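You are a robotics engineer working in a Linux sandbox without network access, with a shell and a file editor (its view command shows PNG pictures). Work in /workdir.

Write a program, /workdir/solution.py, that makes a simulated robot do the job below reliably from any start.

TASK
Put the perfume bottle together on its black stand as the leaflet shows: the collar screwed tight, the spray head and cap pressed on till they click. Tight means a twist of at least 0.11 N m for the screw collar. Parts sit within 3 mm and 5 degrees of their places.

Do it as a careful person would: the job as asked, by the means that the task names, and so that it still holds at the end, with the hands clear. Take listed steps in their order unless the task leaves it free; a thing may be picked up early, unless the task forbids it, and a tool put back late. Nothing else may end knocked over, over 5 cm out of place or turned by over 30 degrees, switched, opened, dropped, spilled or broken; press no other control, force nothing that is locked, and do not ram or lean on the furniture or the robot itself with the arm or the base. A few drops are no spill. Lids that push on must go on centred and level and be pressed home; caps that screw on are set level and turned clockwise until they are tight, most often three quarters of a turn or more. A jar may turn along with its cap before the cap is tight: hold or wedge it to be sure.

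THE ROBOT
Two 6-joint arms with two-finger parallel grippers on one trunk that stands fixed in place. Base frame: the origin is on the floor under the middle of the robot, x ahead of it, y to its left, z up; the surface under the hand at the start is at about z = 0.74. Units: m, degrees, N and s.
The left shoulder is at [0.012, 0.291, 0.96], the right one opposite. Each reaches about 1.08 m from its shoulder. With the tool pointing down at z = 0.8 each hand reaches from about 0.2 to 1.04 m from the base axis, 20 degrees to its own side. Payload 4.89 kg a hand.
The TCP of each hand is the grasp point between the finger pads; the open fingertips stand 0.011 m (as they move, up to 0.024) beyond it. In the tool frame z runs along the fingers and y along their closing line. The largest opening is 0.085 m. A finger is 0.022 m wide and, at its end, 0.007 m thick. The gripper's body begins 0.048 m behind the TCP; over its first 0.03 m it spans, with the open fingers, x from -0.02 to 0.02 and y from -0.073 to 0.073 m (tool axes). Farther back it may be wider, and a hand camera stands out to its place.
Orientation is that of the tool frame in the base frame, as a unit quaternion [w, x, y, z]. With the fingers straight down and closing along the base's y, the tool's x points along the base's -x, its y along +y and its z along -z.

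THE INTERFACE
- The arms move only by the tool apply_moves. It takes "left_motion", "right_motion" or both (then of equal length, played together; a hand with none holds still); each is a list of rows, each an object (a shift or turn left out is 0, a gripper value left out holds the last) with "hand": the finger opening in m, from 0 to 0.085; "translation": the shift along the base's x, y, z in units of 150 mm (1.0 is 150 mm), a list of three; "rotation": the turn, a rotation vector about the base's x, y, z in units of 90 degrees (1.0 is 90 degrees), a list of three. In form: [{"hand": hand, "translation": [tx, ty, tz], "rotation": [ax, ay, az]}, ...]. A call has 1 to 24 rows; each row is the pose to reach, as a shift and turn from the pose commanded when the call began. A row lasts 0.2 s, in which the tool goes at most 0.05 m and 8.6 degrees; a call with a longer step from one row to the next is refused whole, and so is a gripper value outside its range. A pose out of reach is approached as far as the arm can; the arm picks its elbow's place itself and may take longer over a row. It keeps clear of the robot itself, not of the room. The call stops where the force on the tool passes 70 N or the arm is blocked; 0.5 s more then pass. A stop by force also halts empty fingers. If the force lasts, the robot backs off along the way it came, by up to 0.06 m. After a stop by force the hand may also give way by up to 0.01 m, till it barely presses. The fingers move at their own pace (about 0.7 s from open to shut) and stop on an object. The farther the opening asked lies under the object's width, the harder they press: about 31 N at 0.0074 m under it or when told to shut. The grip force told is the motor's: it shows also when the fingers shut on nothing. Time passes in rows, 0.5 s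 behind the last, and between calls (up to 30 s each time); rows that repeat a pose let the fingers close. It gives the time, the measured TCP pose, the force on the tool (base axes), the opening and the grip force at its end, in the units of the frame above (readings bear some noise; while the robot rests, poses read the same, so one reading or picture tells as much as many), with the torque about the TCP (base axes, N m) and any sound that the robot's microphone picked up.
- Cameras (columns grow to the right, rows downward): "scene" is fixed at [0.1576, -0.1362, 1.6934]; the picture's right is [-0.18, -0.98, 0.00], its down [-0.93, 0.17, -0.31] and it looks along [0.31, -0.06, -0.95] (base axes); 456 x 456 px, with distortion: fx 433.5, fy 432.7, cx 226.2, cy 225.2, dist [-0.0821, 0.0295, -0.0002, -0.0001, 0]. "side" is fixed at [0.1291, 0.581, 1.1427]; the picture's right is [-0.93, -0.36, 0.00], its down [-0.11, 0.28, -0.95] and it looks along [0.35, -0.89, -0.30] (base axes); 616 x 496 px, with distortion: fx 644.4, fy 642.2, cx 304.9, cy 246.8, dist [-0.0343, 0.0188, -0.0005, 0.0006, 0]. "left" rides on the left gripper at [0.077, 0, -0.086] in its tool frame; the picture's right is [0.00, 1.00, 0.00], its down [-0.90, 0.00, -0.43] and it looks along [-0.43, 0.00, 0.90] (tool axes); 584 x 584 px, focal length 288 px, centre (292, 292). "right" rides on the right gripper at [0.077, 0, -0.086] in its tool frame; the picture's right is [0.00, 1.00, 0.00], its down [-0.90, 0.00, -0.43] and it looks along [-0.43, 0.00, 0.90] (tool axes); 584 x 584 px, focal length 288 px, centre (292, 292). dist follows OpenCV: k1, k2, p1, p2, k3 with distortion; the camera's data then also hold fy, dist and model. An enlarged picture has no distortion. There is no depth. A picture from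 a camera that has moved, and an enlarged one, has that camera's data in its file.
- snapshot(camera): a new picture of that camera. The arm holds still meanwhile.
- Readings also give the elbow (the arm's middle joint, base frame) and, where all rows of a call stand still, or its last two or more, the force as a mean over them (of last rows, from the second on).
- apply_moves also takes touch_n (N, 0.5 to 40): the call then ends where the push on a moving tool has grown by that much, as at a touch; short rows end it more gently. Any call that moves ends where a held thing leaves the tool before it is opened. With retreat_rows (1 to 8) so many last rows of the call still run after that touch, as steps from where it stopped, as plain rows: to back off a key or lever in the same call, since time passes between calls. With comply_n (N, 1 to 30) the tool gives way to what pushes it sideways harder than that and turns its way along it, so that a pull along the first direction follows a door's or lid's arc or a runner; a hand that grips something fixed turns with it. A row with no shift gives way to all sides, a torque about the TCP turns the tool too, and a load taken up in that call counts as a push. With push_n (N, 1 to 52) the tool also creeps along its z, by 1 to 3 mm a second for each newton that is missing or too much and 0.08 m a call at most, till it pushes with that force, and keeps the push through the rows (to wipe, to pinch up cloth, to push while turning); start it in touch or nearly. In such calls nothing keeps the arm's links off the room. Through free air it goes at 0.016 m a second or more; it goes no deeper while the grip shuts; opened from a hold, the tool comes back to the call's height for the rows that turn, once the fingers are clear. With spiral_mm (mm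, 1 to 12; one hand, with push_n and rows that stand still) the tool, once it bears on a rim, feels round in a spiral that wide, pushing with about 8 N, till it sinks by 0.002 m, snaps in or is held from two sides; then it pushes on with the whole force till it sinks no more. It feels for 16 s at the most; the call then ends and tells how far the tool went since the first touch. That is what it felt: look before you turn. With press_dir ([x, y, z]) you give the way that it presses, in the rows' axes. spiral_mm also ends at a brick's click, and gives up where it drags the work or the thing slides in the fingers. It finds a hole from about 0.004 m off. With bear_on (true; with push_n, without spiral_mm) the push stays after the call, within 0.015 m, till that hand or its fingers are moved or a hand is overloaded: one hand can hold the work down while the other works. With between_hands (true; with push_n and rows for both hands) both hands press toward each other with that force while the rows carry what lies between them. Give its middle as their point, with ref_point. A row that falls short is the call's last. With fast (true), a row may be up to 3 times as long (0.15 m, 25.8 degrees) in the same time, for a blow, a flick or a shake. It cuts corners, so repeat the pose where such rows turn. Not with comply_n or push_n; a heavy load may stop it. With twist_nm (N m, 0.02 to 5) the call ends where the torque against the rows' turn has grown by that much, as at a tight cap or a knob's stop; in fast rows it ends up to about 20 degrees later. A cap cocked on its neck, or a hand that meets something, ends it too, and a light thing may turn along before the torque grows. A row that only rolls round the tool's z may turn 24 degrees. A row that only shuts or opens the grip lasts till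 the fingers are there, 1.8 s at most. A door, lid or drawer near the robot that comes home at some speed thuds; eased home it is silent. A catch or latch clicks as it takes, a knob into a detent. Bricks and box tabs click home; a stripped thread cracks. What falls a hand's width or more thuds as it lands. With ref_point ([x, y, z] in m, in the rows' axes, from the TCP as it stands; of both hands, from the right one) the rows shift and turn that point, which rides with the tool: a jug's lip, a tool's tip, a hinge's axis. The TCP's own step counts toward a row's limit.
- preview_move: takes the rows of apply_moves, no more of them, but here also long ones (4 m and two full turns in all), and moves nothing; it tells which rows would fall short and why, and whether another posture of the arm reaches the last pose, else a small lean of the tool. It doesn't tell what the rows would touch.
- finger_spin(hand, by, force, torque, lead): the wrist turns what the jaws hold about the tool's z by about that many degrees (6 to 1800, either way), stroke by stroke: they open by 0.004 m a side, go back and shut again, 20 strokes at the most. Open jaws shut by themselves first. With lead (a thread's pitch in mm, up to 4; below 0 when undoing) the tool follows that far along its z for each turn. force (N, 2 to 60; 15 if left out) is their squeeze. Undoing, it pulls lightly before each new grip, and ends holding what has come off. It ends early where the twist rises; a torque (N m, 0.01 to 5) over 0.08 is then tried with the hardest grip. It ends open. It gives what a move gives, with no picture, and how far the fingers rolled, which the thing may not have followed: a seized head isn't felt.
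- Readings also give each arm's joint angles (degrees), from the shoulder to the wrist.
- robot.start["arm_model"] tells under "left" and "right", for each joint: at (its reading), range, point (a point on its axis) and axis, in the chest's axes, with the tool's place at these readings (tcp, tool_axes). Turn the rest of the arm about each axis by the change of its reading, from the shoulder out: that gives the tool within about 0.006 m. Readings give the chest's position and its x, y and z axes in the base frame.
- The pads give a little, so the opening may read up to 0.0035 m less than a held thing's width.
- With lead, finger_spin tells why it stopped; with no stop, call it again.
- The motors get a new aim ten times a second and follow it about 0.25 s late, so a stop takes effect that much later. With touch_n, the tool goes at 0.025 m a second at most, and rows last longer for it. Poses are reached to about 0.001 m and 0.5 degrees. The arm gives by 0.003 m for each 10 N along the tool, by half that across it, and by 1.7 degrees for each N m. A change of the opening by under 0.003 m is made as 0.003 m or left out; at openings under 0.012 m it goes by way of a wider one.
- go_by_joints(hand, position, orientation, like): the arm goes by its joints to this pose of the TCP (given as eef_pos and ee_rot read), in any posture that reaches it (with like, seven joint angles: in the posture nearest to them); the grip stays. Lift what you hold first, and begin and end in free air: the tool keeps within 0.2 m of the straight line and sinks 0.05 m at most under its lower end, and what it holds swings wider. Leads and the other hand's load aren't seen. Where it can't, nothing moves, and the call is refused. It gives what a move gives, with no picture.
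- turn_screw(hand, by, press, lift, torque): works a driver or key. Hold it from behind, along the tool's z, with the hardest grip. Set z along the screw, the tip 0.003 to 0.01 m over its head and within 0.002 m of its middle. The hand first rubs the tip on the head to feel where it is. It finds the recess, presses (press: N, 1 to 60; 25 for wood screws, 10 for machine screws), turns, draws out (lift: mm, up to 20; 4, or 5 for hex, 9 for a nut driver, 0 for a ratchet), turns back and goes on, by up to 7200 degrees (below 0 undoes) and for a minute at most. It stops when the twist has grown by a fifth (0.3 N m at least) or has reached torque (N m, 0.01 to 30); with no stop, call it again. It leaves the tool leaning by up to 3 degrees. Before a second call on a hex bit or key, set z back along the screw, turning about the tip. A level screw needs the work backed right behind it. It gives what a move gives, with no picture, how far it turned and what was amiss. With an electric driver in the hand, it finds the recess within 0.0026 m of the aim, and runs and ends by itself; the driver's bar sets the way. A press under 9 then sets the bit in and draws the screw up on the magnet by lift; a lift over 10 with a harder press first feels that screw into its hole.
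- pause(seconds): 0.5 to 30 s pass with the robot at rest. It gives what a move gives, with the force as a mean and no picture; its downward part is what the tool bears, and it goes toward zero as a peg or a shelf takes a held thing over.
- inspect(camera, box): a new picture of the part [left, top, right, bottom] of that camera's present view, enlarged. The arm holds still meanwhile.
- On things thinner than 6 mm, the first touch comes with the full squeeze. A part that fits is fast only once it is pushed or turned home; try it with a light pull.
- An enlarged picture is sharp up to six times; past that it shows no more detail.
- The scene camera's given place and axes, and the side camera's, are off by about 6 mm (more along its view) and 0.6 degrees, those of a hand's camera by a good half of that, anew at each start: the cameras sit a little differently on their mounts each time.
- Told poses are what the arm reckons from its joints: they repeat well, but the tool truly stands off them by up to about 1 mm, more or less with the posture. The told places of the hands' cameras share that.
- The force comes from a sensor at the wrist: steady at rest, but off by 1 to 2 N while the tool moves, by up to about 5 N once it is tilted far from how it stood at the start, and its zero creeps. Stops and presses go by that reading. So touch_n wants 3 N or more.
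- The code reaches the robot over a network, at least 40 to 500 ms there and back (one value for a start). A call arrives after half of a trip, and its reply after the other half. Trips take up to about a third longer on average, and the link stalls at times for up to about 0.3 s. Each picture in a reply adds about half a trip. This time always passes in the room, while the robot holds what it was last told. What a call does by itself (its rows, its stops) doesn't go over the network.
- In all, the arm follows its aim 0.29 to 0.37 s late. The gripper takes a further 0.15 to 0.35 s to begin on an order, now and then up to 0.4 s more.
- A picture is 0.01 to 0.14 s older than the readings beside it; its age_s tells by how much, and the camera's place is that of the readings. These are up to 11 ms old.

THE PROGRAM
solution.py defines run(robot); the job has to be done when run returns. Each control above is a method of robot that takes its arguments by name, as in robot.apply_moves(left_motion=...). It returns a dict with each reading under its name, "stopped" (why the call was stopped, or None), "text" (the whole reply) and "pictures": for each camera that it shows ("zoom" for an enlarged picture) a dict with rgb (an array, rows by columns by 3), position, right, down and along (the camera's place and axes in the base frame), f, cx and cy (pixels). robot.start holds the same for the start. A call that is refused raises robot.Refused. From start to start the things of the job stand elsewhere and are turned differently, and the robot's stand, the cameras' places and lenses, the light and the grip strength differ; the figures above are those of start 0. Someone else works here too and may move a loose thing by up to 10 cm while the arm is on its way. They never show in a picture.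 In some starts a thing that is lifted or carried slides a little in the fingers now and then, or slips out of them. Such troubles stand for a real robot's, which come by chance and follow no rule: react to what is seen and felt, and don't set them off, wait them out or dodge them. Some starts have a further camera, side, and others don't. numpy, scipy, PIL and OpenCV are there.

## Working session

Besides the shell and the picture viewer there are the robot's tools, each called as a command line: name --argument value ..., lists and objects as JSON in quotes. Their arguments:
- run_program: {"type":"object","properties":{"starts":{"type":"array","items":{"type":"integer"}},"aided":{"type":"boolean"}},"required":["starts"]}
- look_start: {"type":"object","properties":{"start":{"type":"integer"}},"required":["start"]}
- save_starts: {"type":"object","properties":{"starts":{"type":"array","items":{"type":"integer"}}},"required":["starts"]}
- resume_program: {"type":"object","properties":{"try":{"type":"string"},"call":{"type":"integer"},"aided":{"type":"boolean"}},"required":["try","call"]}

Start 0 reads:
t: 0.0
left_eef_pos: [0.5525, 0.0935, 0.994]
left_ee_rot: [0.0, 0.0, 1.0, -0.001]
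left_force: [0.0, 0.0, 0.0]
left_moment: [0.0, 0.0, 0.0]
left_opening: 0.0851
left_gripper_force: 0.1
left_joint angles: [20.4, 14.6, 0.0, 95.5, 110.1, 89.9, 20.4]
left_elbow: [0.158, 0.376, 1.3709]
right_eef_pos: [0.526, -0.3645, 1.0675]
right_ee_rot: [0.0, 0.0, 1.0, 0.0]
right_force: [0.0, 0.0, 0.0]
right_moment: [0.0, 0.0, 0.0]
right_opening: 0.0851
right_gripper_force: 0.1
right_joint angles: [-9.8, -4.7, 0.0, 105.6, 100.9, 90.0, -9.8]
right_elbow: [0.0269, -0.407, 1.384]
chest position: [-0.0002, -0.0001, 0.9601]
chest axes: [[1.0, -0.0003, 0.0], [0.0003, 1.0, 0.0], [0.0, 0.0, 1.0]]
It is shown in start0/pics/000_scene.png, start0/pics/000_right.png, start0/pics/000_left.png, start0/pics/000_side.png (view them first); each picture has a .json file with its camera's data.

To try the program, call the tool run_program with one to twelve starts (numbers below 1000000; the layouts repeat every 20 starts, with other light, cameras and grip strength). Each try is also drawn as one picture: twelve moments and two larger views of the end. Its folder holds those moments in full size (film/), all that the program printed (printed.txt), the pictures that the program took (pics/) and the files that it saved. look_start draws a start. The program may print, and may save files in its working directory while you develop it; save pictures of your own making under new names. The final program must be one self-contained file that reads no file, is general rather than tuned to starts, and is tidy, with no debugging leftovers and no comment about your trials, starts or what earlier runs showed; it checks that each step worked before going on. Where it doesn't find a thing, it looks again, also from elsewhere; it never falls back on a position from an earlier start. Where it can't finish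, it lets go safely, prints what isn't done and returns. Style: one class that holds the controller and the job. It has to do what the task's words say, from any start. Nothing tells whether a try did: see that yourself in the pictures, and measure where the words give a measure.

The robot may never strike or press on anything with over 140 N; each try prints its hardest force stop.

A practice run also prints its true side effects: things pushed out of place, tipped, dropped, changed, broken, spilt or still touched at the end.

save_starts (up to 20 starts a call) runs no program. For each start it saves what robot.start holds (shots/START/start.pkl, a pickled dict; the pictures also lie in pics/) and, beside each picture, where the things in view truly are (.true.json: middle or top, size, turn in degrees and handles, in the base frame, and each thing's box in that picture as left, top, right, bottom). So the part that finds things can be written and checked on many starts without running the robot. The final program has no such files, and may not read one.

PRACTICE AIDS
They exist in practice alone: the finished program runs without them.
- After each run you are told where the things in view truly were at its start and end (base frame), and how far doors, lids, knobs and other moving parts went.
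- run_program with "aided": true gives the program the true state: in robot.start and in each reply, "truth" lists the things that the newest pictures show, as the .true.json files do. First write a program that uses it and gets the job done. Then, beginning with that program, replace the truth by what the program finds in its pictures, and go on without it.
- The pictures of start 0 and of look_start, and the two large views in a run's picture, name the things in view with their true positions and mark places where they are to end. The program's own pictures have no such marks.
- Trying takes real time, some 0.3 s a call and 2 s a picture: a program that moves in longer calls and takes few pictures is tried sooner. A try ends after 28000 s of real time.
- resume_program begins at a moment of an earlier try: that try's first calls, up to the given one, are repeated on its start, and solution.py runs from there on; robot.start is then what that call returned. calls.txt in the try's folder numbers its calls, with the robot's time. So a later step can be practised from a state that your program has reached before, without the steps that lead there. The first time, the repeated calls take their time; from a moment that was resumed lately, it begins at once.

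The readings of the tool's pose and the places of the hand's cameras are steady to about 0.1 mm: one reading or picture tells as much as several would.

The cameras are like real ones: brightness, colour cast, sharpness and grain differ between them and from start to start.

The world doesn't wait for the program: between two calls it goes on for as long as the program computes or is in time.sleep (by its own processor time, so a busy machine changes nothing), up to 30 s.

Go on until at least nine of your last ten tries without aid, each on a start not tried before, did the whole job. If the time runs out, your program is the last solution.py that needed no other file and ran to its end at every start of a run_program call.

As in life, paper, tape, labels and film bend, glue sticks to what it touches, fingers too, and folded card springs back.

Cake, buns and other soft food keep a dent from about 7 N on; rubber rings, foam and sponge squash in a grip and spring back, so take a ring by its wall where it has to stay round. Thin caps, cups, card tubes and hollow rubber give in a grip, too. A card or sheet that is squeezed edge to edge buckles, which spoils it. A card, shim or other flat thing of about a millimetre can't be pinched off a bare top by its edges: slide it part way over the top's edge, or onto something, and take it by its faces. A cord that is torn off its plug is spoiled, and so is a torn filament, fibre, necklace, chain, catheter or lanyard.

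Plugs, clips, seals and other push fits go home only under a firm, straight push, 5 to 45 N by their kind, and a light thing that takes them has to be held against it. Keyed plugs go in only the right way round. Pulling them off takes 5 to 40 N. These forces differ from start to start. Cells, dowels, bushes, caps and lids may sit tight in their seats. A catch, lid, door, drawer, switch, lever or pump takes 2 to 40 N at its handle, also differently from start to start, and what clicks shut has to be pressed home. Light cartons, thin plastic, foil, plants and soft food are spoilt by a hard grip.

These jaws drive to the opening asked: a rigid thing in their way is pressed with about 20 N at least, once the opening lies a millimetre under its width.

```bash
cd /workdir; ls -laR . | head -50; for f in start0/pics/*.json; do echo $f; cat $f; echo; done; nproc; free -g; python3 -c "import cv2, scipy, numpy; print(cv2.__version__, scipy.__version__, numpy.__version__)"; pip list 2>/dev/null
```

```text
.:
total 16
drwxr-xr-x  4 agent agent 4096 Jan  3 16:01 .
drwxr-xr-x 22 root  root  4096 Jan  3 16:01 ..
drwxr-xr-x  2 agent agent 4096 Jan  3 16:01 pics
drwxr-xr-x  3 agent agent 4096 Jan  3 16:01 start0

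./pics:
total 8
drwxr-xr-x 2 agent agent 4096 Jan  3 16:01 .
drwxr-xr-x 4 agent agent 4096 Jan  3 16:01 ..

./start0:
total 12
drwxr-xr-x 3 agent agent 4096 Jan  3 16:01 .
drwxr-xr-x 4 agent agent 4096 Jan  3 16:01 ..
drwxr-xr-x 2 agent agent 4096 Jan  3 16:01 pics

./start0/pics:
total 1644
drwxr-xr-x 2 agent agent   4096 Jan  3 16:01 .
drwxr-xr-x 3 agent agent   4096 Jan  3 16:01 ..
-rw-r--r-- 1 agent agent    195 Jan  1  1970 000_left.json
-rw-r--r-- 1 agent agent 405400 Jan  1  1970 000_left.png
-rw-r--r-- 1 agent agent    196 Jan  1  1970 000_right.json
-rw-r--r-- 1 agent agent 506252 Jan  1  1970 000_right.png
-rw-r--r-- 1 agent agent    280 Jan  1  1970 000_scene.json
-rw-r--r-- 1 agent agent 304363 Jan  1  1970 000_scene.png
-rw-r--r-- 1 agent agent    274 Jan  1  1970 000_side.json
-rw-r--r-- 1 agent agent 434432 Jan  1  1970 000_side.png
start0/pics/000_left.json
{"position": [0.4771, 0.093, 1.0794], "right": [0.0006, 1.0, -0.0018], "down": [0.9025, 0.0002, 0.4307], "along": [0.4307, -0.0019, -0.9025], "f": 288.0, "cx": 292.0, "cy": 292.0, "age_s": 0.041}
start0/pics/000_right.json
{"position": [0.4492, -0.3637, 1.1528], "right": [0.0017, 1.0, -0.0004], "down": [0.902, -0.0014, 0.4317], "along": [0.4317, -0.0011, -0.902], "f": 288.0, "cx": 292.0, "cy": 292.0, "age_s": 0.016}
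start0/pics/000_scene.json
{"position": [0.1576, -0.1362, 1.6934], "right": [-0.1816, -0.9834, 0.0], "down": [-0.9341, 0.1725, -0.3127], "along": [0.3075, -0.0568, -0.9498], "f": 433.5, "cx": 226.2, "cy": 225.2, "fy": 432.7, "dist": [-0.0821, 0.0295, -0.0002, -0.0001, 0], "model": "radial", "age_s": 0.034}
start0/pics/000_side.json
{"position": [0.1291, 0.581, 1.1427], "right": [-0.9314, -0.364, 0.0], "down": [-0.1102, 0.282, -0.9531], "along": [0.3469, -0.8877, -0.3028], "f": 644.4, "cx": 304.9, "cy": 246.8, "fy": 642.2, "dist": [-0.0343, 0.0188, -0.0005, 0.0006, 0], "model": "radial", "age_s": 0.03}
2
               total        used        free      shared  buff/cache   available
Mem:               3           0           3           0           0           3
Swap:              0           0           0
4.12.0 1.16.1 2.3.5
```

View /workdir/start0/pics/000_scene.png

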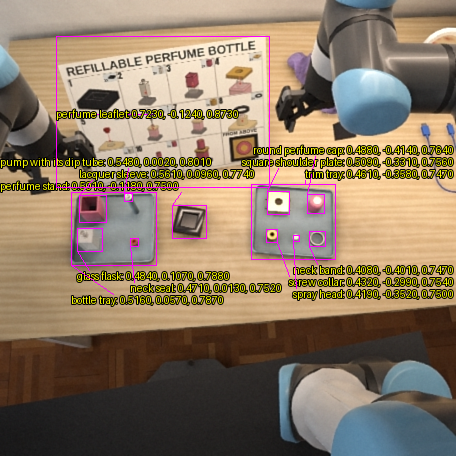

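View /workdir/start0/pics/000_right.png

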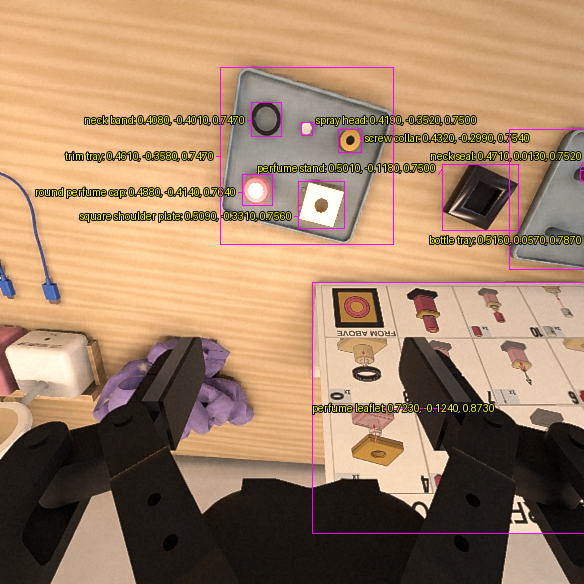

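View /workdir/start0/pics/000_left.png

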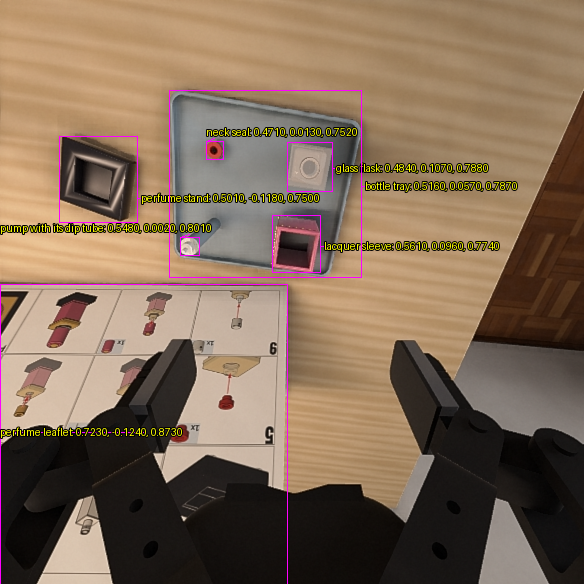

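View /workdir/start0/pics/000_side.png

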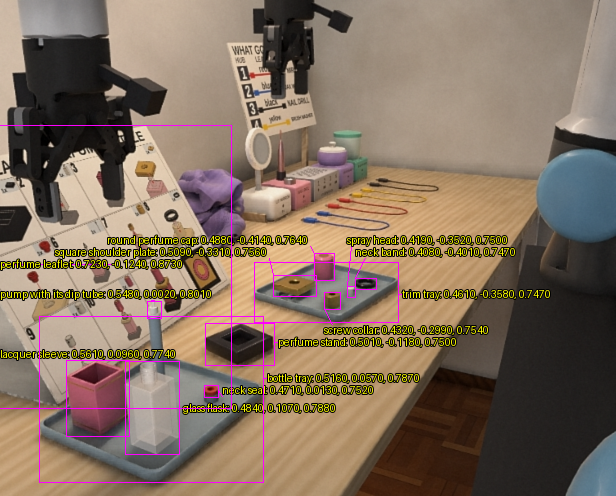

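save_starts --starts '[0,1,2,3,4,5,6,7,8,9,10,11,12,13,14,15,16,17,18,19]'

```text
shots/0: start.pkl, pics/000_scene.true.json, pics/000_right.true.json, pics/000_left.true.json, pics/000_side.true.json
shots/1: start.pkl, pics/000_scene.true.json, pics/000_right.true.json, pics/000_left.true.json, pics/000_side.true.json
shots/2: start.pkl, pics/000_scene.true.json, pics/000_right.true.json, pics/000_left.true.json, pics/000_side.true.json
shots/3: start.pkl, pics/000_scene.true.json, pics/000_right.true.json, pics/000_left.true.json, pics/000_side.true.json
shots/4: start.pkl, pics/000_scene.true.json, pics/000_right.true.json, pics/000_left.true.json, pics/000_side.true.json
shots/5: start.pkl, pics/000_scene.true.json, pics/000_right.true.json, pics/000_left.true.json, pics/000_side.true.json
shots/6: start.pkl, pics/000_scene.true.json, pics/000_right.true.json, pics/000_left.true.json, pics/000_side.true.json
shots/7: start.pkl, pics/000_scene.true.json, pics/000_right.true.json, pics/000_left.true.json, pics/000_side.true.json
shots/8: start.pkl, pics/000_scene.true.json, pics/000_right.true.json, pics/000_left.true.json, pics/000_side.true.json
shots/9: start.pkl, pics/000_scene.true.json, pics/000_right.true.json, pics/000_left.true.json, pics/000_side.true.json
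shots/10: start.pkl, pics/000_scene.true.json, pics/000_right.true.json, pics/000_left.true.json, pics/000_side.true.json
shots/11: start.pkl, pics/000_scene.true.json, pics/000_right.true.json, pics/000_left.true.json, pics/000_side.true.json
shots/12: start.pkl, pics/000_scene.true.json, pics/000_right.true.json, pics/000_left.true.json, pics/000_side.true.json
shots/13: start.pkl, pics/000_scene.true.json, pics/000_right.true.json, pics/000_left.true.json, pics/000_side.true.json
shots/14: start.pkl, pics/000_scene.true.json, pics/000_right.true.json, pics/000_left.true.json, pics/000_side.true.json
shots/15: start.pkl, pics/000_scene.true.json, pics/000_right.true.json, pics/000_left.true.json, pics/000_side.true.json
shots/16: start.pkl, pics/000_scene.true.json, pics/000_right.true.json, pics/000_left.true.json, pics/000_side.true.json
shots/17: start.pkl, pics/000_scene.true.json, pics/000_right.true.json, pics/000_left.true.json, pics/000_side.true.json
shots/18: start.pkl, pics/000_scene.true.json, pics/000_right.true.json, pics/000_left.true.json, pics/000_side.true.json
shots/19: start.pkl, pics/000_scene.true.json, pics/000_right.true.json, pics/000_left.true.json, pics/000_side.true.json
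```

```bash
cd /workdir; cat > solution.py <<'EOF'
import numpy as np
from PIL import Image
def run(robot):
    print({k:(v if k not in('pictures',) else list(v.keys())) for k,v in robot.start.items()})
    def z(cam, box, name):
        r = robot.inspect(camera=cam, box=box)
        p = r['pictures']['zoom']
        print(name, p['rgb'].shape, {k:v for k,v in p.items() if k!='rgb'})
        Image.fromarray(p['rgb']).save(name+'.png')
        print(r['text'])
    z('scene',[56,36,270,190],'leaf')
    z('scene',[56,60,165,135],'leaf1')
    z('scene',[160,50,270,125],'leaf2')
    z('scene',[60,110,170,190],'leaf3')
    z('scene',[160,105,270,185],'leaf4')
    z('scene',[66,180,166,270],'tray1')
    z('scene',[246,176,346,266],'tray2')
    z('side',[30,290,280,490],'s1')
    z('side',[250,240,400,340],'s2')
EOF
```

```text
(no output)
```

run_program --starts '[0]' --aided true

```text
start 0: the program ran to its end; ended at 2 s after 9 calls; force stops 0; side effects: none; picture: runs/002_start0/film.png
truly, at the start (base frame, m): perfume stand middle [0.501, -0.118, 0.75], turned -111.0 degrees; glass flask middle [0.484, 0.107, 0.788], turned -98.0 degrees; lacquer sleeve middle [0.561, 0.096, 0.774], turned -98.0 degrees; square shoulder plate middle [0.509, -0.331, 0.756], turned -104.0 degrees; neck seal middle [0.471, 0.013, 0.752], turned -98.0 degrees; pump with its dip tube middle [0.548, 0.002, 0.801], turned -98.0 degrees; neck band middle [0.408, -0.401, 0.747], turned -104.0 degrees; screw collar middle [0.432, -0.299, 0.754], turned -104.0 degrees; spray head middle [0.419, -0.352, 0.75], turned -104.0 degrees; round perfume cap middle [0.488, -0.414, 0.764], turned -104.0 degrees; bottle tray middle [0.516, 0.057, 0.787], turned -98.0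 degrees; perfume leaflet middle [0.723, -0.124, 0.873], turned -90.0 degrees; trim tray middle [0.461, -0.358, 0.747], turned -104.0 degrees
truly, at the end (base frame, m): perfume stand middle [0.501, -0.118, 0.75], turned -111.0 degrees; glass flask middle [0.484, 0.107, 0.788], turned -98.0 degrees; lacquer sleeve middle [0.561, 0.096, 0.774], turned -98.0 degrees; square shoulder plate middle [0.509, -0.331, 0.756], turned -104.0 degrees; neck seal middle [0.471, 0.013, 0.752], turned -98.0 degrees; pump with its dip tube middle [0.548, 0.002, 0.801], turned -98.0 degrees; neck band middle [0.408, -0.401, 0.747], turned -104.0 degrees; screw collar middle [0.432, -0.299, 0.754], turned -104.0 degrees; spray head middle [0.419, -0.352, 0.75], turned -104.0 degrees; round perfume cap middle [0.488, -0.414, 0.764], turned -104.0 degrees; bottle tray middle [0.516, 0.057, 0.787], turned -98.0 degrees; perfume leaflet middle [0.723, -0.124, 0.873], turned -90.0 degrees; trim tray middle [0.461, -0.358, 0.747], turned -104.0 degrees
3.4, 'cy': 467.0, 'age_s': 0.034}
2.08 times; it has an f, cx and cy of its own
leaf1 (456, 456, 3) {'position': array([ 0.1576, -0.1362,  1.6934]), 'right': array([-0.1816, -0.9834,  0.    ]), 'down': array([-0.9341,  0.1725, -0.3127]), 'along': array([ 0.3075, -0.0568, -0.9498]), 'f': 1755.8, 'cx': 705.2, 'cy': 754.8, 'age_s': 0.028}
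4.05 times; it has an f, cx and cy of its own
leaf2 (456, 456, 3) {'position': array([ 0.1576, -0.1362,  1.6934]), 'right': array([-0.1816, -0.9834,  0.    ]), 'down': array([-0.9341,  0.1725, -0.3127]), 'along': array([ 0.3075, -0.0568, -0.9498]), 'f': 1771.9, 'cx': 274.5, 'cy': 798.0, 'age_s': 0.022}
4.09 times; it has an f, cx and cy of its own
leaf3 (456, 456, 3) {'position': array([ 0.1576, -0.1362,  1.6934]), 'right': array([-0.1816, -0.9834,  0.    ]), 'down': array([-0.9341,  0.1725, -0.3127]), 'along': array([ 0.3075, -0.0568, -0.9498]), 'f': 1754.5, 'cx': 683.9, 'cy': 536.9, 'age_s': 0.019}
4.05 times; it has an f, cx and cy of its own
leaf4 (456, 456, 3) {'position': array([ 0.1576, -0.1362,  1.6934]), 'right': array([-0.1816, -0.9834,  0.    ]), 'down': array([-0.9341,  0.1725, -0.3127]), 'along': array([ 0.3075, -0.0568, -0.9498]), 'f': 1782.8, 'cx': 274.4, 'cy': 560.3, 'age_s': 0.013}
4.11 times; it has an f, cx and cy of its own
tray1 (456, 456, 3) {'position': array([ 0.1576, -0.1362,  1.6934]), 'right': array([-0.1816, -0.9834,  0.    ]), 'down': array([-0.9341,  0.1725, -0.3127]), 'along': array([ 0.3075, -0.0568, -0.9498]), 'f': 1941.2, 'cx': 725.7, 'cy': 228.9, 'age_s': 0.027}
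4.48 times; it has an f, cx and cy of its own
tray2 (456, 456, 3) {'position': array([ 0.1576, -0.1362,  1.6934]), 'right': array([-0.1816, -0.9834,  0.    ]), 'down': array([-0.9341,  0.1725, -0.3127]), 'along': array([ 0.3075, -0.0568, -0.9498]), 'f': 1959.3, 'cx': -89.6, 'cy': 247.2, 'age_s': 0.041}
4.52 times; it has an f, cx and cy of its own
s1 (500, 616, 3) {'position': array([0.1291, 0.581 , 1.1427]), 'right': array([-0.9314, -0.364 ,  0.    ]), 'down': array([-0.1102,  0.282 , -0.9531]), 'along': array([ 0.3469, -0.8877, -0.3028]), 'f': 1569.3, 'cx': 676.5, 'cy': -102.9, 'age_s': 0.017}
2.44 times; it has an f, cx and cy of its own
s2 (500, 616, 3) {'position': array([0.1291, 0.581 , 1.1427]), 'right': array([-0.9314, -0.364 ,  0.    ]), 'down': array([-0.1102,  0.282 , -0.9531]), 'along': array([ 0.3469, -0.8877, -0.3028]), 'f': 2642.9, 'cx': 225.4, 'cy': 72.0, 'age_s': 0.025}
4.10 times; it has an f, cx and cy of its own
```

```bash
cd /workdir; ls runs/002_start0 runs/002_start0/*; head -c 9000 runs/002_start0/printed.txt; cat shots/0/pics/000_scene.true.json
```

```text
runs/002_start0/calls.txt
runs/002_start0/film.png
runs/002_start0/leaf.png
runs/002_start0/leaf1.png
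runs/002_start0/leaf2.png
runs/002_start0/leaf3.png
runs/002_start0/leaf4.png
runs/002_start0/printed.txt
runs/002_start0/s1.png
runs/002_start0/s2.png
runs/002_start0/solution.py
runs/002_start0/tray1.png
runs/002_start0/tray2.png

runs/002_start0:
calls.txt
film
film.png
leaf.png
leaf1.png
leaf2.png
leaf3.png
leaf4.png
pics
printed.txt
s1.png
s2.png
solution.py
tray1.png
tray2.png

runs/002_start0/film:
00_0s.png
01_0s.png
02_0s.png
03_0s.png
04_0s.png
05_0s.png
06_2s.png
07_2s.png
08_2s.png
09_2s.png
10_2s.png
11_2s.png

runs/002_start0/pics:
000_left.json
000_left.png
000_right.json
000_right.png
000_scene.json
000_scene.png
000_side.json
000_side.png
001_zoom.json
001_zoom.png
002_zoom.json
002_zoom.png
003_zoom.json
003_zoom.png
004_zoom.json
004_zoom.png
005_zoom.json
005_zoom.png
006_zoom.json
006_zoom.png
007_zoom.json
007_zoom.png
008_zoom.json
008_zoom.png
009_zoom.json
009_zoom.png
{'stopped': None, 'text': 't: 0.0\nleft_eef_pos: [0.5525, 0.0935, 0.994]\nleft_ee_rot: [0.0, 0.0, 1.0, -0.001]\nleft_force: [0.0, 0.0, 0.0]\nleft_moment: [0.0, 0.0, 0.0]\nleft_opening: 0.0851\nleft_gripper_force: 0.1\nleft_joint angles: [20.4, 14.6, 0.0, 95.5, 110.1, 89.9, 20.4]\nleft_elbow: [0.158, 0.376, 1.3709]\nright_eef_pos: [0.526, -0.3645, 1.0675]\nright_ee_rot: [0.0, 0.0, 1.0, 0.0]\nright_force: [0.0, 0.0, 0.0]\nright_moment: [0.0, 0.0, 0.0]\nright_opening: 0.0851\nright_gripper_force: 0.1\nright_joint angles: [-9.8, -4.7, 0.0, 105.6, 100.9, 90.0, -9.8]\nright_elbow: [0.0269, -0.407, 1.384]\nchest position: [-0.0002, -0.0001, 0.9601]\nchest axes: [[1.0, -0.0003, 0.0], [0.0003, 1.0, 0.0], [0.0, 0.0, 1.0]]', 't': 0.0, 'left_eef_pos': [0.5525, 0.0935, 0.994], 'left_ee_rot': [0.0, 0.0, 1.0, -0.001], 'left_force': [0.0, 0.0, 0.0], 'left_moment': [0.0, 0.0, 0.0], 'left_opening':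 0.0851, 'left_gripper_force': 0.1, 'left_joint angles': [20.4, 14.6, 0.0, 95.5, 110.1, 89.9, 20.4], 'left_elbow': [0.158, 0.376, 1.3709], 'right_eef_pos': [0.526, -0.3645, 1.0675], 'right_ee_rot': [0.0, 0.0, 1.0, 0.0], 'right_force': [0.0, 0.0, 0.0], 'right_moment': [0.0, 0.0, 0.0], 'right_opening': 0.0851, 'right_gripper_force': 0.1, 'right_joint angles': [-9.8, -4.7, 0.0, 105.6, 100.9, 90.0, -9.8], 'right_elbow': [0.0269, -0.407, 1.384], 'chest position': [-0.0002, -0.0001, 0.9601], 'chest axes': [[1.0, -0.0003, 0.0], [0.0003, 1.0, 0.0], [0.0, 0.0, 1.0]], 'truth': [{'name': 'perfume stand', 'centre': [0.501, -0.118, 0.75], 'size': [0.066, 0.066, 0.02], 'yaw': -111.0, 'tilt': 0, 'foot_top_z': [0.74, 0.76]}, {'name': 'glass flask', 'centre': [0.484, 0.107, 0.788], 'size': [0.034, 0.034, 0.089], 'yaw': -98.0, 'tilt': 0, 'foot_top_z': [0.744, 0.833]}, {'name': 'lacquer sleeve', 'centre': [0.561, 0.096, 0.774], 'size': [0.043, 0.043, 0.06], 'yaw': -98.0, 'tilt': 0, 'foot_top_z': [0.744, 0.804]}, {'name': 'square shoulder plate', 'centre': [0.509, -0.331, 0.756], 'size': [0.05, 0.05, 0.011], 'yaw': -104.0, 'tilt': 0, 'foot_top_z': [0.751, 0.762]}, {'name': 'neck seal', 'centre': [0.471, 0.013, 0.752], 'size': [0.016, 0.016, 0.011], 'yaw': -98.0, 'tilt': 0, 'foot_top_z': [0.747, 0.758]}, {'name': 'pump with its dip tube', 'centre': [0.548, 0.002, 0.801], 'size': [0.016, 0.016, 0.102], 'yaw': -98.0, 'tilt': 0, 'foot_top_z': [0.75, 0.852]}, {'name': 'neck band', 'centre': [0.408, -0.401, 0.747], 'size': [0.036, 0.036, 0.007], 'yaw': -104.0, 'tilt': 0, 'foot_top_z': [0.744, 0.751]}, {'name': 'screw collar', 'centre': [0.432, -0.299, 0.754], 'size': [0.025, 0.025, 0.019], 'yaw': -104.0, 'tilt': 0, 'foot_top_z': [0.744, 0.763]}, {'name': 'spray head', 'centre': [0.419, -0.352, 0.75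], 'size': [0.013, 0.013, 0.013], 'yaw': -104.0, 'tilt': 0, 'foot_top_z': [0.744, 0.757]}, {'name': 'round perfume cap', 'centre': [0.488, -0.414, 0.764], 'size': [0.034, 0.034, 0.04], 'yaw': -104.0, 'tilt': 0, 'foot_top_z': [0.744, 0.784]}, {'name': 'bottle tray', 'centre': [0.516, 0.057, 0.787], 'size': [0.19, 0.17, 0.094], 'yaw': -98.0, 'tilt': 0, 'foot_top_z': [0.74, 0.834]}, {'name': 'perfume leaflet', 'centre': [0.723, -0.124, 0.873], 'size': [0.42, 0.193, 0.265], 'yaw': -90.0, 'tilt': 0, 'foot_top_z': [0.74, 1.005]}, {'name': 'trim tray', 'centre': [0.461, -0.358, 0.747], 'size': [0.19, 0.17, 0.014], 'yaw': -104.0, 'tilt': 0, 'foot_top_z': [0.74, 0.754]}], 'pictures': ['scene', 'right', 'left', 'side'], 'arm_model': {'left': {'at': [20.39, 14.64, 0.0, 95.52, 110.14, 89.94, 20.42], 'range': [[-170.0, 170.0], [-95.0, 112.0], [0.0, 0.0], [2.0, 164.0], [-66.0, 273.0], [-170.0, 170.0], [-175.0, 175.0]], 'point': [[0.06, 0.42, 0.0], [0.0119, 0.2906, 0.0], [0.0119, 0.2906, 0.0], [0.1583, 0.376, 0.4112], [0.5032, 0.2478, 0.2761], [0.4589, 0.1287, 0.2761], [0.5526, 0.0938, 0.176]], 'axis': [[0.0, 0.0, -1.0], [0.3485, 0.9373, 0.0], [0.0, 0.0, 0.0], [0.3485, 0.9373, 0.0], [-0.3485, -0.9373, 0.0], [0.9373, -0.3485, -0.0005], [0.0009, 0.0009, 1.0]], 'slides': [False, False, False, False, False, False, False], 'tcp': [0.5524, 0.0937, 0.034], 'tool_axes': [[-1.0, -0.0004, 0.0009], [-0.0004, 1.0, -0.0009], [-0.0009, -0.0009, -1.0]]}, 'right': {'at': [-9.79, -4.72, 0.0, 105.62, 100.91, 89.98, -9.76], 'range': [[-170.0, 170.0], [-95.0, 112.0], [0.0, 0.0], [2.0, 164.0], [-66.0, 273.0], [-170.0, 170.0], [-175.0, 175.0]], 'point': [[0.06, -0.42, 0.0], [0.0835, -0.284, 0.0], [0.0835, -0.284, 0.0], [0.0267, -0.4072, 0.4236], [0.4061, -0.4726, 0.3494], [0.4277, -0.3474, 0.3494], [0.5262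, -0.3644, 0.2494]], 'axis': [[0.0, 0.0, 1.0], [0.17, 0.9854, 0.0], [0.0, 0.0, 0.0], [0.17, 0.9854, 0.0], [-0.17, -0.9854, 0.0], [-0.9854, 0.17, -0.0002], [0.0002, 0.0003, -1.0]], 'slides': [False, False, False, False, False, False, False], 'tcp': [0.5263, -0.3644, 0.1074], 'tool_axes': [[-1.0, 0.0005, -0.0002], [0.0005, 1.0, 0.0003], [0.0002, 0.0003, -1.0]]}}}
leaf (456, 456, 3) {'position': array([ 0.1576, -0.1362,  1.6934]), 'right': array([-0.1816, -0.9834,  0.    ]), 'down': array([-0.9341,  0.1725, -0.3127]), 'along': array([ 0.3075, -0.0568, -0.9498]), 'f': 901.8, 'cx': 363.4, 'cy': 467.0, 'age_s': 0.034}
2.08 times; it has an f, cx and cy of its own
leaf1 (456, 456, 3) {'position': array([ 0.1576, -0.1362,  1.6934]), 'right': array([-0.1816, -0.9834,  0.    ]), 'down': array([-0.9341,  0.1725, -0.3127]), 'along': array([ 0.3075, -0.0568, -0.9498]), 'f': 1755.8, 'cx': 705.2, 'cy': 754.8, 'age_s': 0.028}
4.05 times; it has an f, cx and cy of its own
leaf2 (456, 456, 3) {'position': array([ 0.1576, -0.1362,  1.6934]), 'right': array([-0.1816, -0.9834,  0.    ]), 'down': array([-0.9341,  0.1725, -0.3127]), 'along': array([ 0.3075, -0.0568, -0.9498]), 'f': 1771.9, 'cx': 274.5, 'cy': 798.0, 'age_s': 0.022}
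4.09 times; it has an f, cx and cy of its own
leaf3 (456, 456, 3) {'position': array([ 0.1576, -0.1362,  1.6934]), 'right': array([-0.1816, -0.9834,  0.    ]), 'down': array([-0.9341,  0.1725, -0.3127]), 'along': array([ 0.3075, -0.0568, -0.9498]), 'f': 1754.5, 'cx': 683.9, 'cy': 536.9, 'age_s': 0.019}
4.05 times; it has an f, cx and cy of its own
leaf4 (456, 456, 3) {'position': array([ 0.1576, -0.1362,  1.6934]), 'right': array([-0.1816, -0.9834,  0.    ]), 'down': array([-0.9341,  0.1725, -0.3127]), 'along': array([ 0.3075, -0.0568, -0.9498]), 'f': 1782.8, 'cx': 274.4, 'cy': 560.3, 'age_s': 0.013}
4.11 times; it has an f, cx and cy of its own
tray1 (456, 456, 3) {'position': array([ 0.1576, -0.1362,  1.6934]), 'right': array([-0.1816, -0.9834,  0.    ]), 'down': array([-0.9341,  0.1725, -0.3127]), 'along': array([ 0.3075, -0.0568, -0.9498]), 'f': 1941.2, 'cx': 725.7, 'cy': 228.9, 'age_s': 0.027}
4.48 times; it has an f, cx and cy of its own
tray2 (456, 456, 3) {'position': array([ 0.1576, -0.1362,  1.6934]), 'right': array([-0.1816, -0.9834,  0.    ]), 'down': array([-0.9341,  0.1725, -0.3127]), 'along': array([ 0.3075, -0.0568, -0.9498]), 'f': 1959.3, 'cx': -89.6, 'cy': 247.2, 'age_s': 0.041}
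4.52 times; it has an f, cx and cy of its own
s1 (500, 616, 3) {'position': array([0.1291, 0.581 , 1.1427]), 'right': array([-0.9314, -0.364 ,  0.    ]), 'down': array([-0.1102,  0.282 , -0.9531]), 'along': array([ 0.3469, -0.8877, -0.3028]), 'f': 1569.3, 'cx': 676.5, 'cy': -102.9, 'age_s': 0.017}
2.44 times; it has an f, cx and cy of its own
s2 (500, 616, 3) {'position': array([0.1291, 0.581 , 1.1427]), 'right': array([-0.9314, -0.364 ,  0.    ]), 'down': array([-0.1102,  0.282 , -0.9531]), 'along': array([ 0.3469, -0.8877, -0.3028]), 'f': 2642.9, 'cx': 225.4, 'cy': 72.0, 'age_s': 0.025}
4.10 times; it has an f, cx and cy of its own
{"time_s": 0.0, "things": [{"name": "perfume stand", "centre": [0.501, -0.118, 0.75], "size": [0.066, 0.066, 0.02], "yaw": -111.0, "tilt": 0, "foot_top_z": [0.74, 0.76], "box": [172, 205, 206, 238]}, {"name": "glass flask", "centre": [0.484, 0.107, 0.788], "size": [0.034, 0.034, 0.089], "yaw": -98.0, "tilt": 0, "foot_top_z": [0.744, 0.833], "box": [77, 228, 102, 251]}, {"name": "lacquer sleeve", "centre": [0.561, 0.096, 0.774], "size": [0.043, 0.043, 0.06], "yaw": -98.0, "tilt": 0, "foot_top_z": [0.744, 0.804], "box": [79, 195, 106, 222]}, {"name": "square shoulder plate", "centre": [0.509, -0.331, 0.756], "size": [0.05, 0.05, 0.011], "yaw": -104.0, "tilt": 0, "foot_top_z": [0.751, 0.762], "box": [267, 191, 289, 214]}, {"name": "neck seal", "centre": [0.471, 0.013, 0.752], "size": [0.016, 0.016, 0.011], "yaw": -98.0, "tilt": 0, "foot_top_z": [0.747, 0.758], "box": [130, 238, 138, 246]}, {"name": "pump with its dip tube", "centre": [0.548, 0.002, 0.801], "size": [0.016, 0.016, 0.102], "yaw": -98.0, "tilt": 0, "foot_top_z": [0.75, 0.852], "box": [124, 193, 132, 201]}, {"name": "neck band", "centre": [0.408, -0.401, 0.747], "size": [0.036, 0.036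, 0.007], "yaw": -104.0, "tilt": 0, "foot_top_z": [0.744, 0.751], "box": [309, 231, 325, 246]}, {"name": "screw collar", "centre": [0.432, -0.299, 0.754], "size": [0.025, 0.025, 0.019], "yaw": -104.0, "tilt": 0, "foot_top_z": [0.744, 0.763], "box": [266, 229, 277, 242]}, {"name": "spray head", "centre": [0.419, -0.352, 0.75], "size": [0.013, 0.013, 0.013], "yaw": -104.0, "tilt": 0, "foot_top_z": [0.744, 0.757], "box": [293, 235, 299, 241]}, {"name": "round perfume cap", "centre": [0.488, -0.414, 0.764], "size": [0.034, 0.034, 0.04], "yaw": -104.0, "tilt": 0, "foot_top_z": [0.744, 0.784], "box": [307, 194, 324, 213]}, {"name": "bottle tray", "centre": [0.516, 0.057, 0.787], "size": [0.19, 0.17, 0.094], "yaw": -98.0, "tilt": 0, "foot_top_z": [0.74, 0.834], "box": [71, 192, 156, 265]}, {"name": "perfume leaflet", "centre": [0.723, -0.124, 0.873], "size": [0.42, 0.193, 0.265], "yaw": -90.0, "tilt": 0, "foot_top_z": [0.74, 1.005], "box": [56, 36, 269, 187]}, {"name": "trim tray", "centre": [0.461, -0.358, 0.747], "size": [0.19, 0.17, 0.014], "yaw": -104.0, "tilt": 0, "foot_top_z": [0.74, 0.754], "box": [251, 184, 335, 259]}]}
```

```bash
cd /workdir/runs/002_start0; python3 -c "
from PIL import Image
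ims=[Image.open(f'leaf{i}.png').resize((760,760),Image.LANCZOS) for i in (1,2,3,4)]
W=Image.new('RGB',(1520,1520))
for i,m in enumerate(ims): W.paste(m,((i%2)*760,(i//2)*760))
W.save('/tmp/a.png')
ims=[Image.open(f'{i}.png') for i in ('tray1','tray2','s1','s2')]
W=Image.new('RGB',(1232,1000))
for i,m in enumerate(ims): W.paste(m,((i%2)*616,(i//2)*480))
W.save('/tmp/b.png')
"
```

```text
(no output)
```

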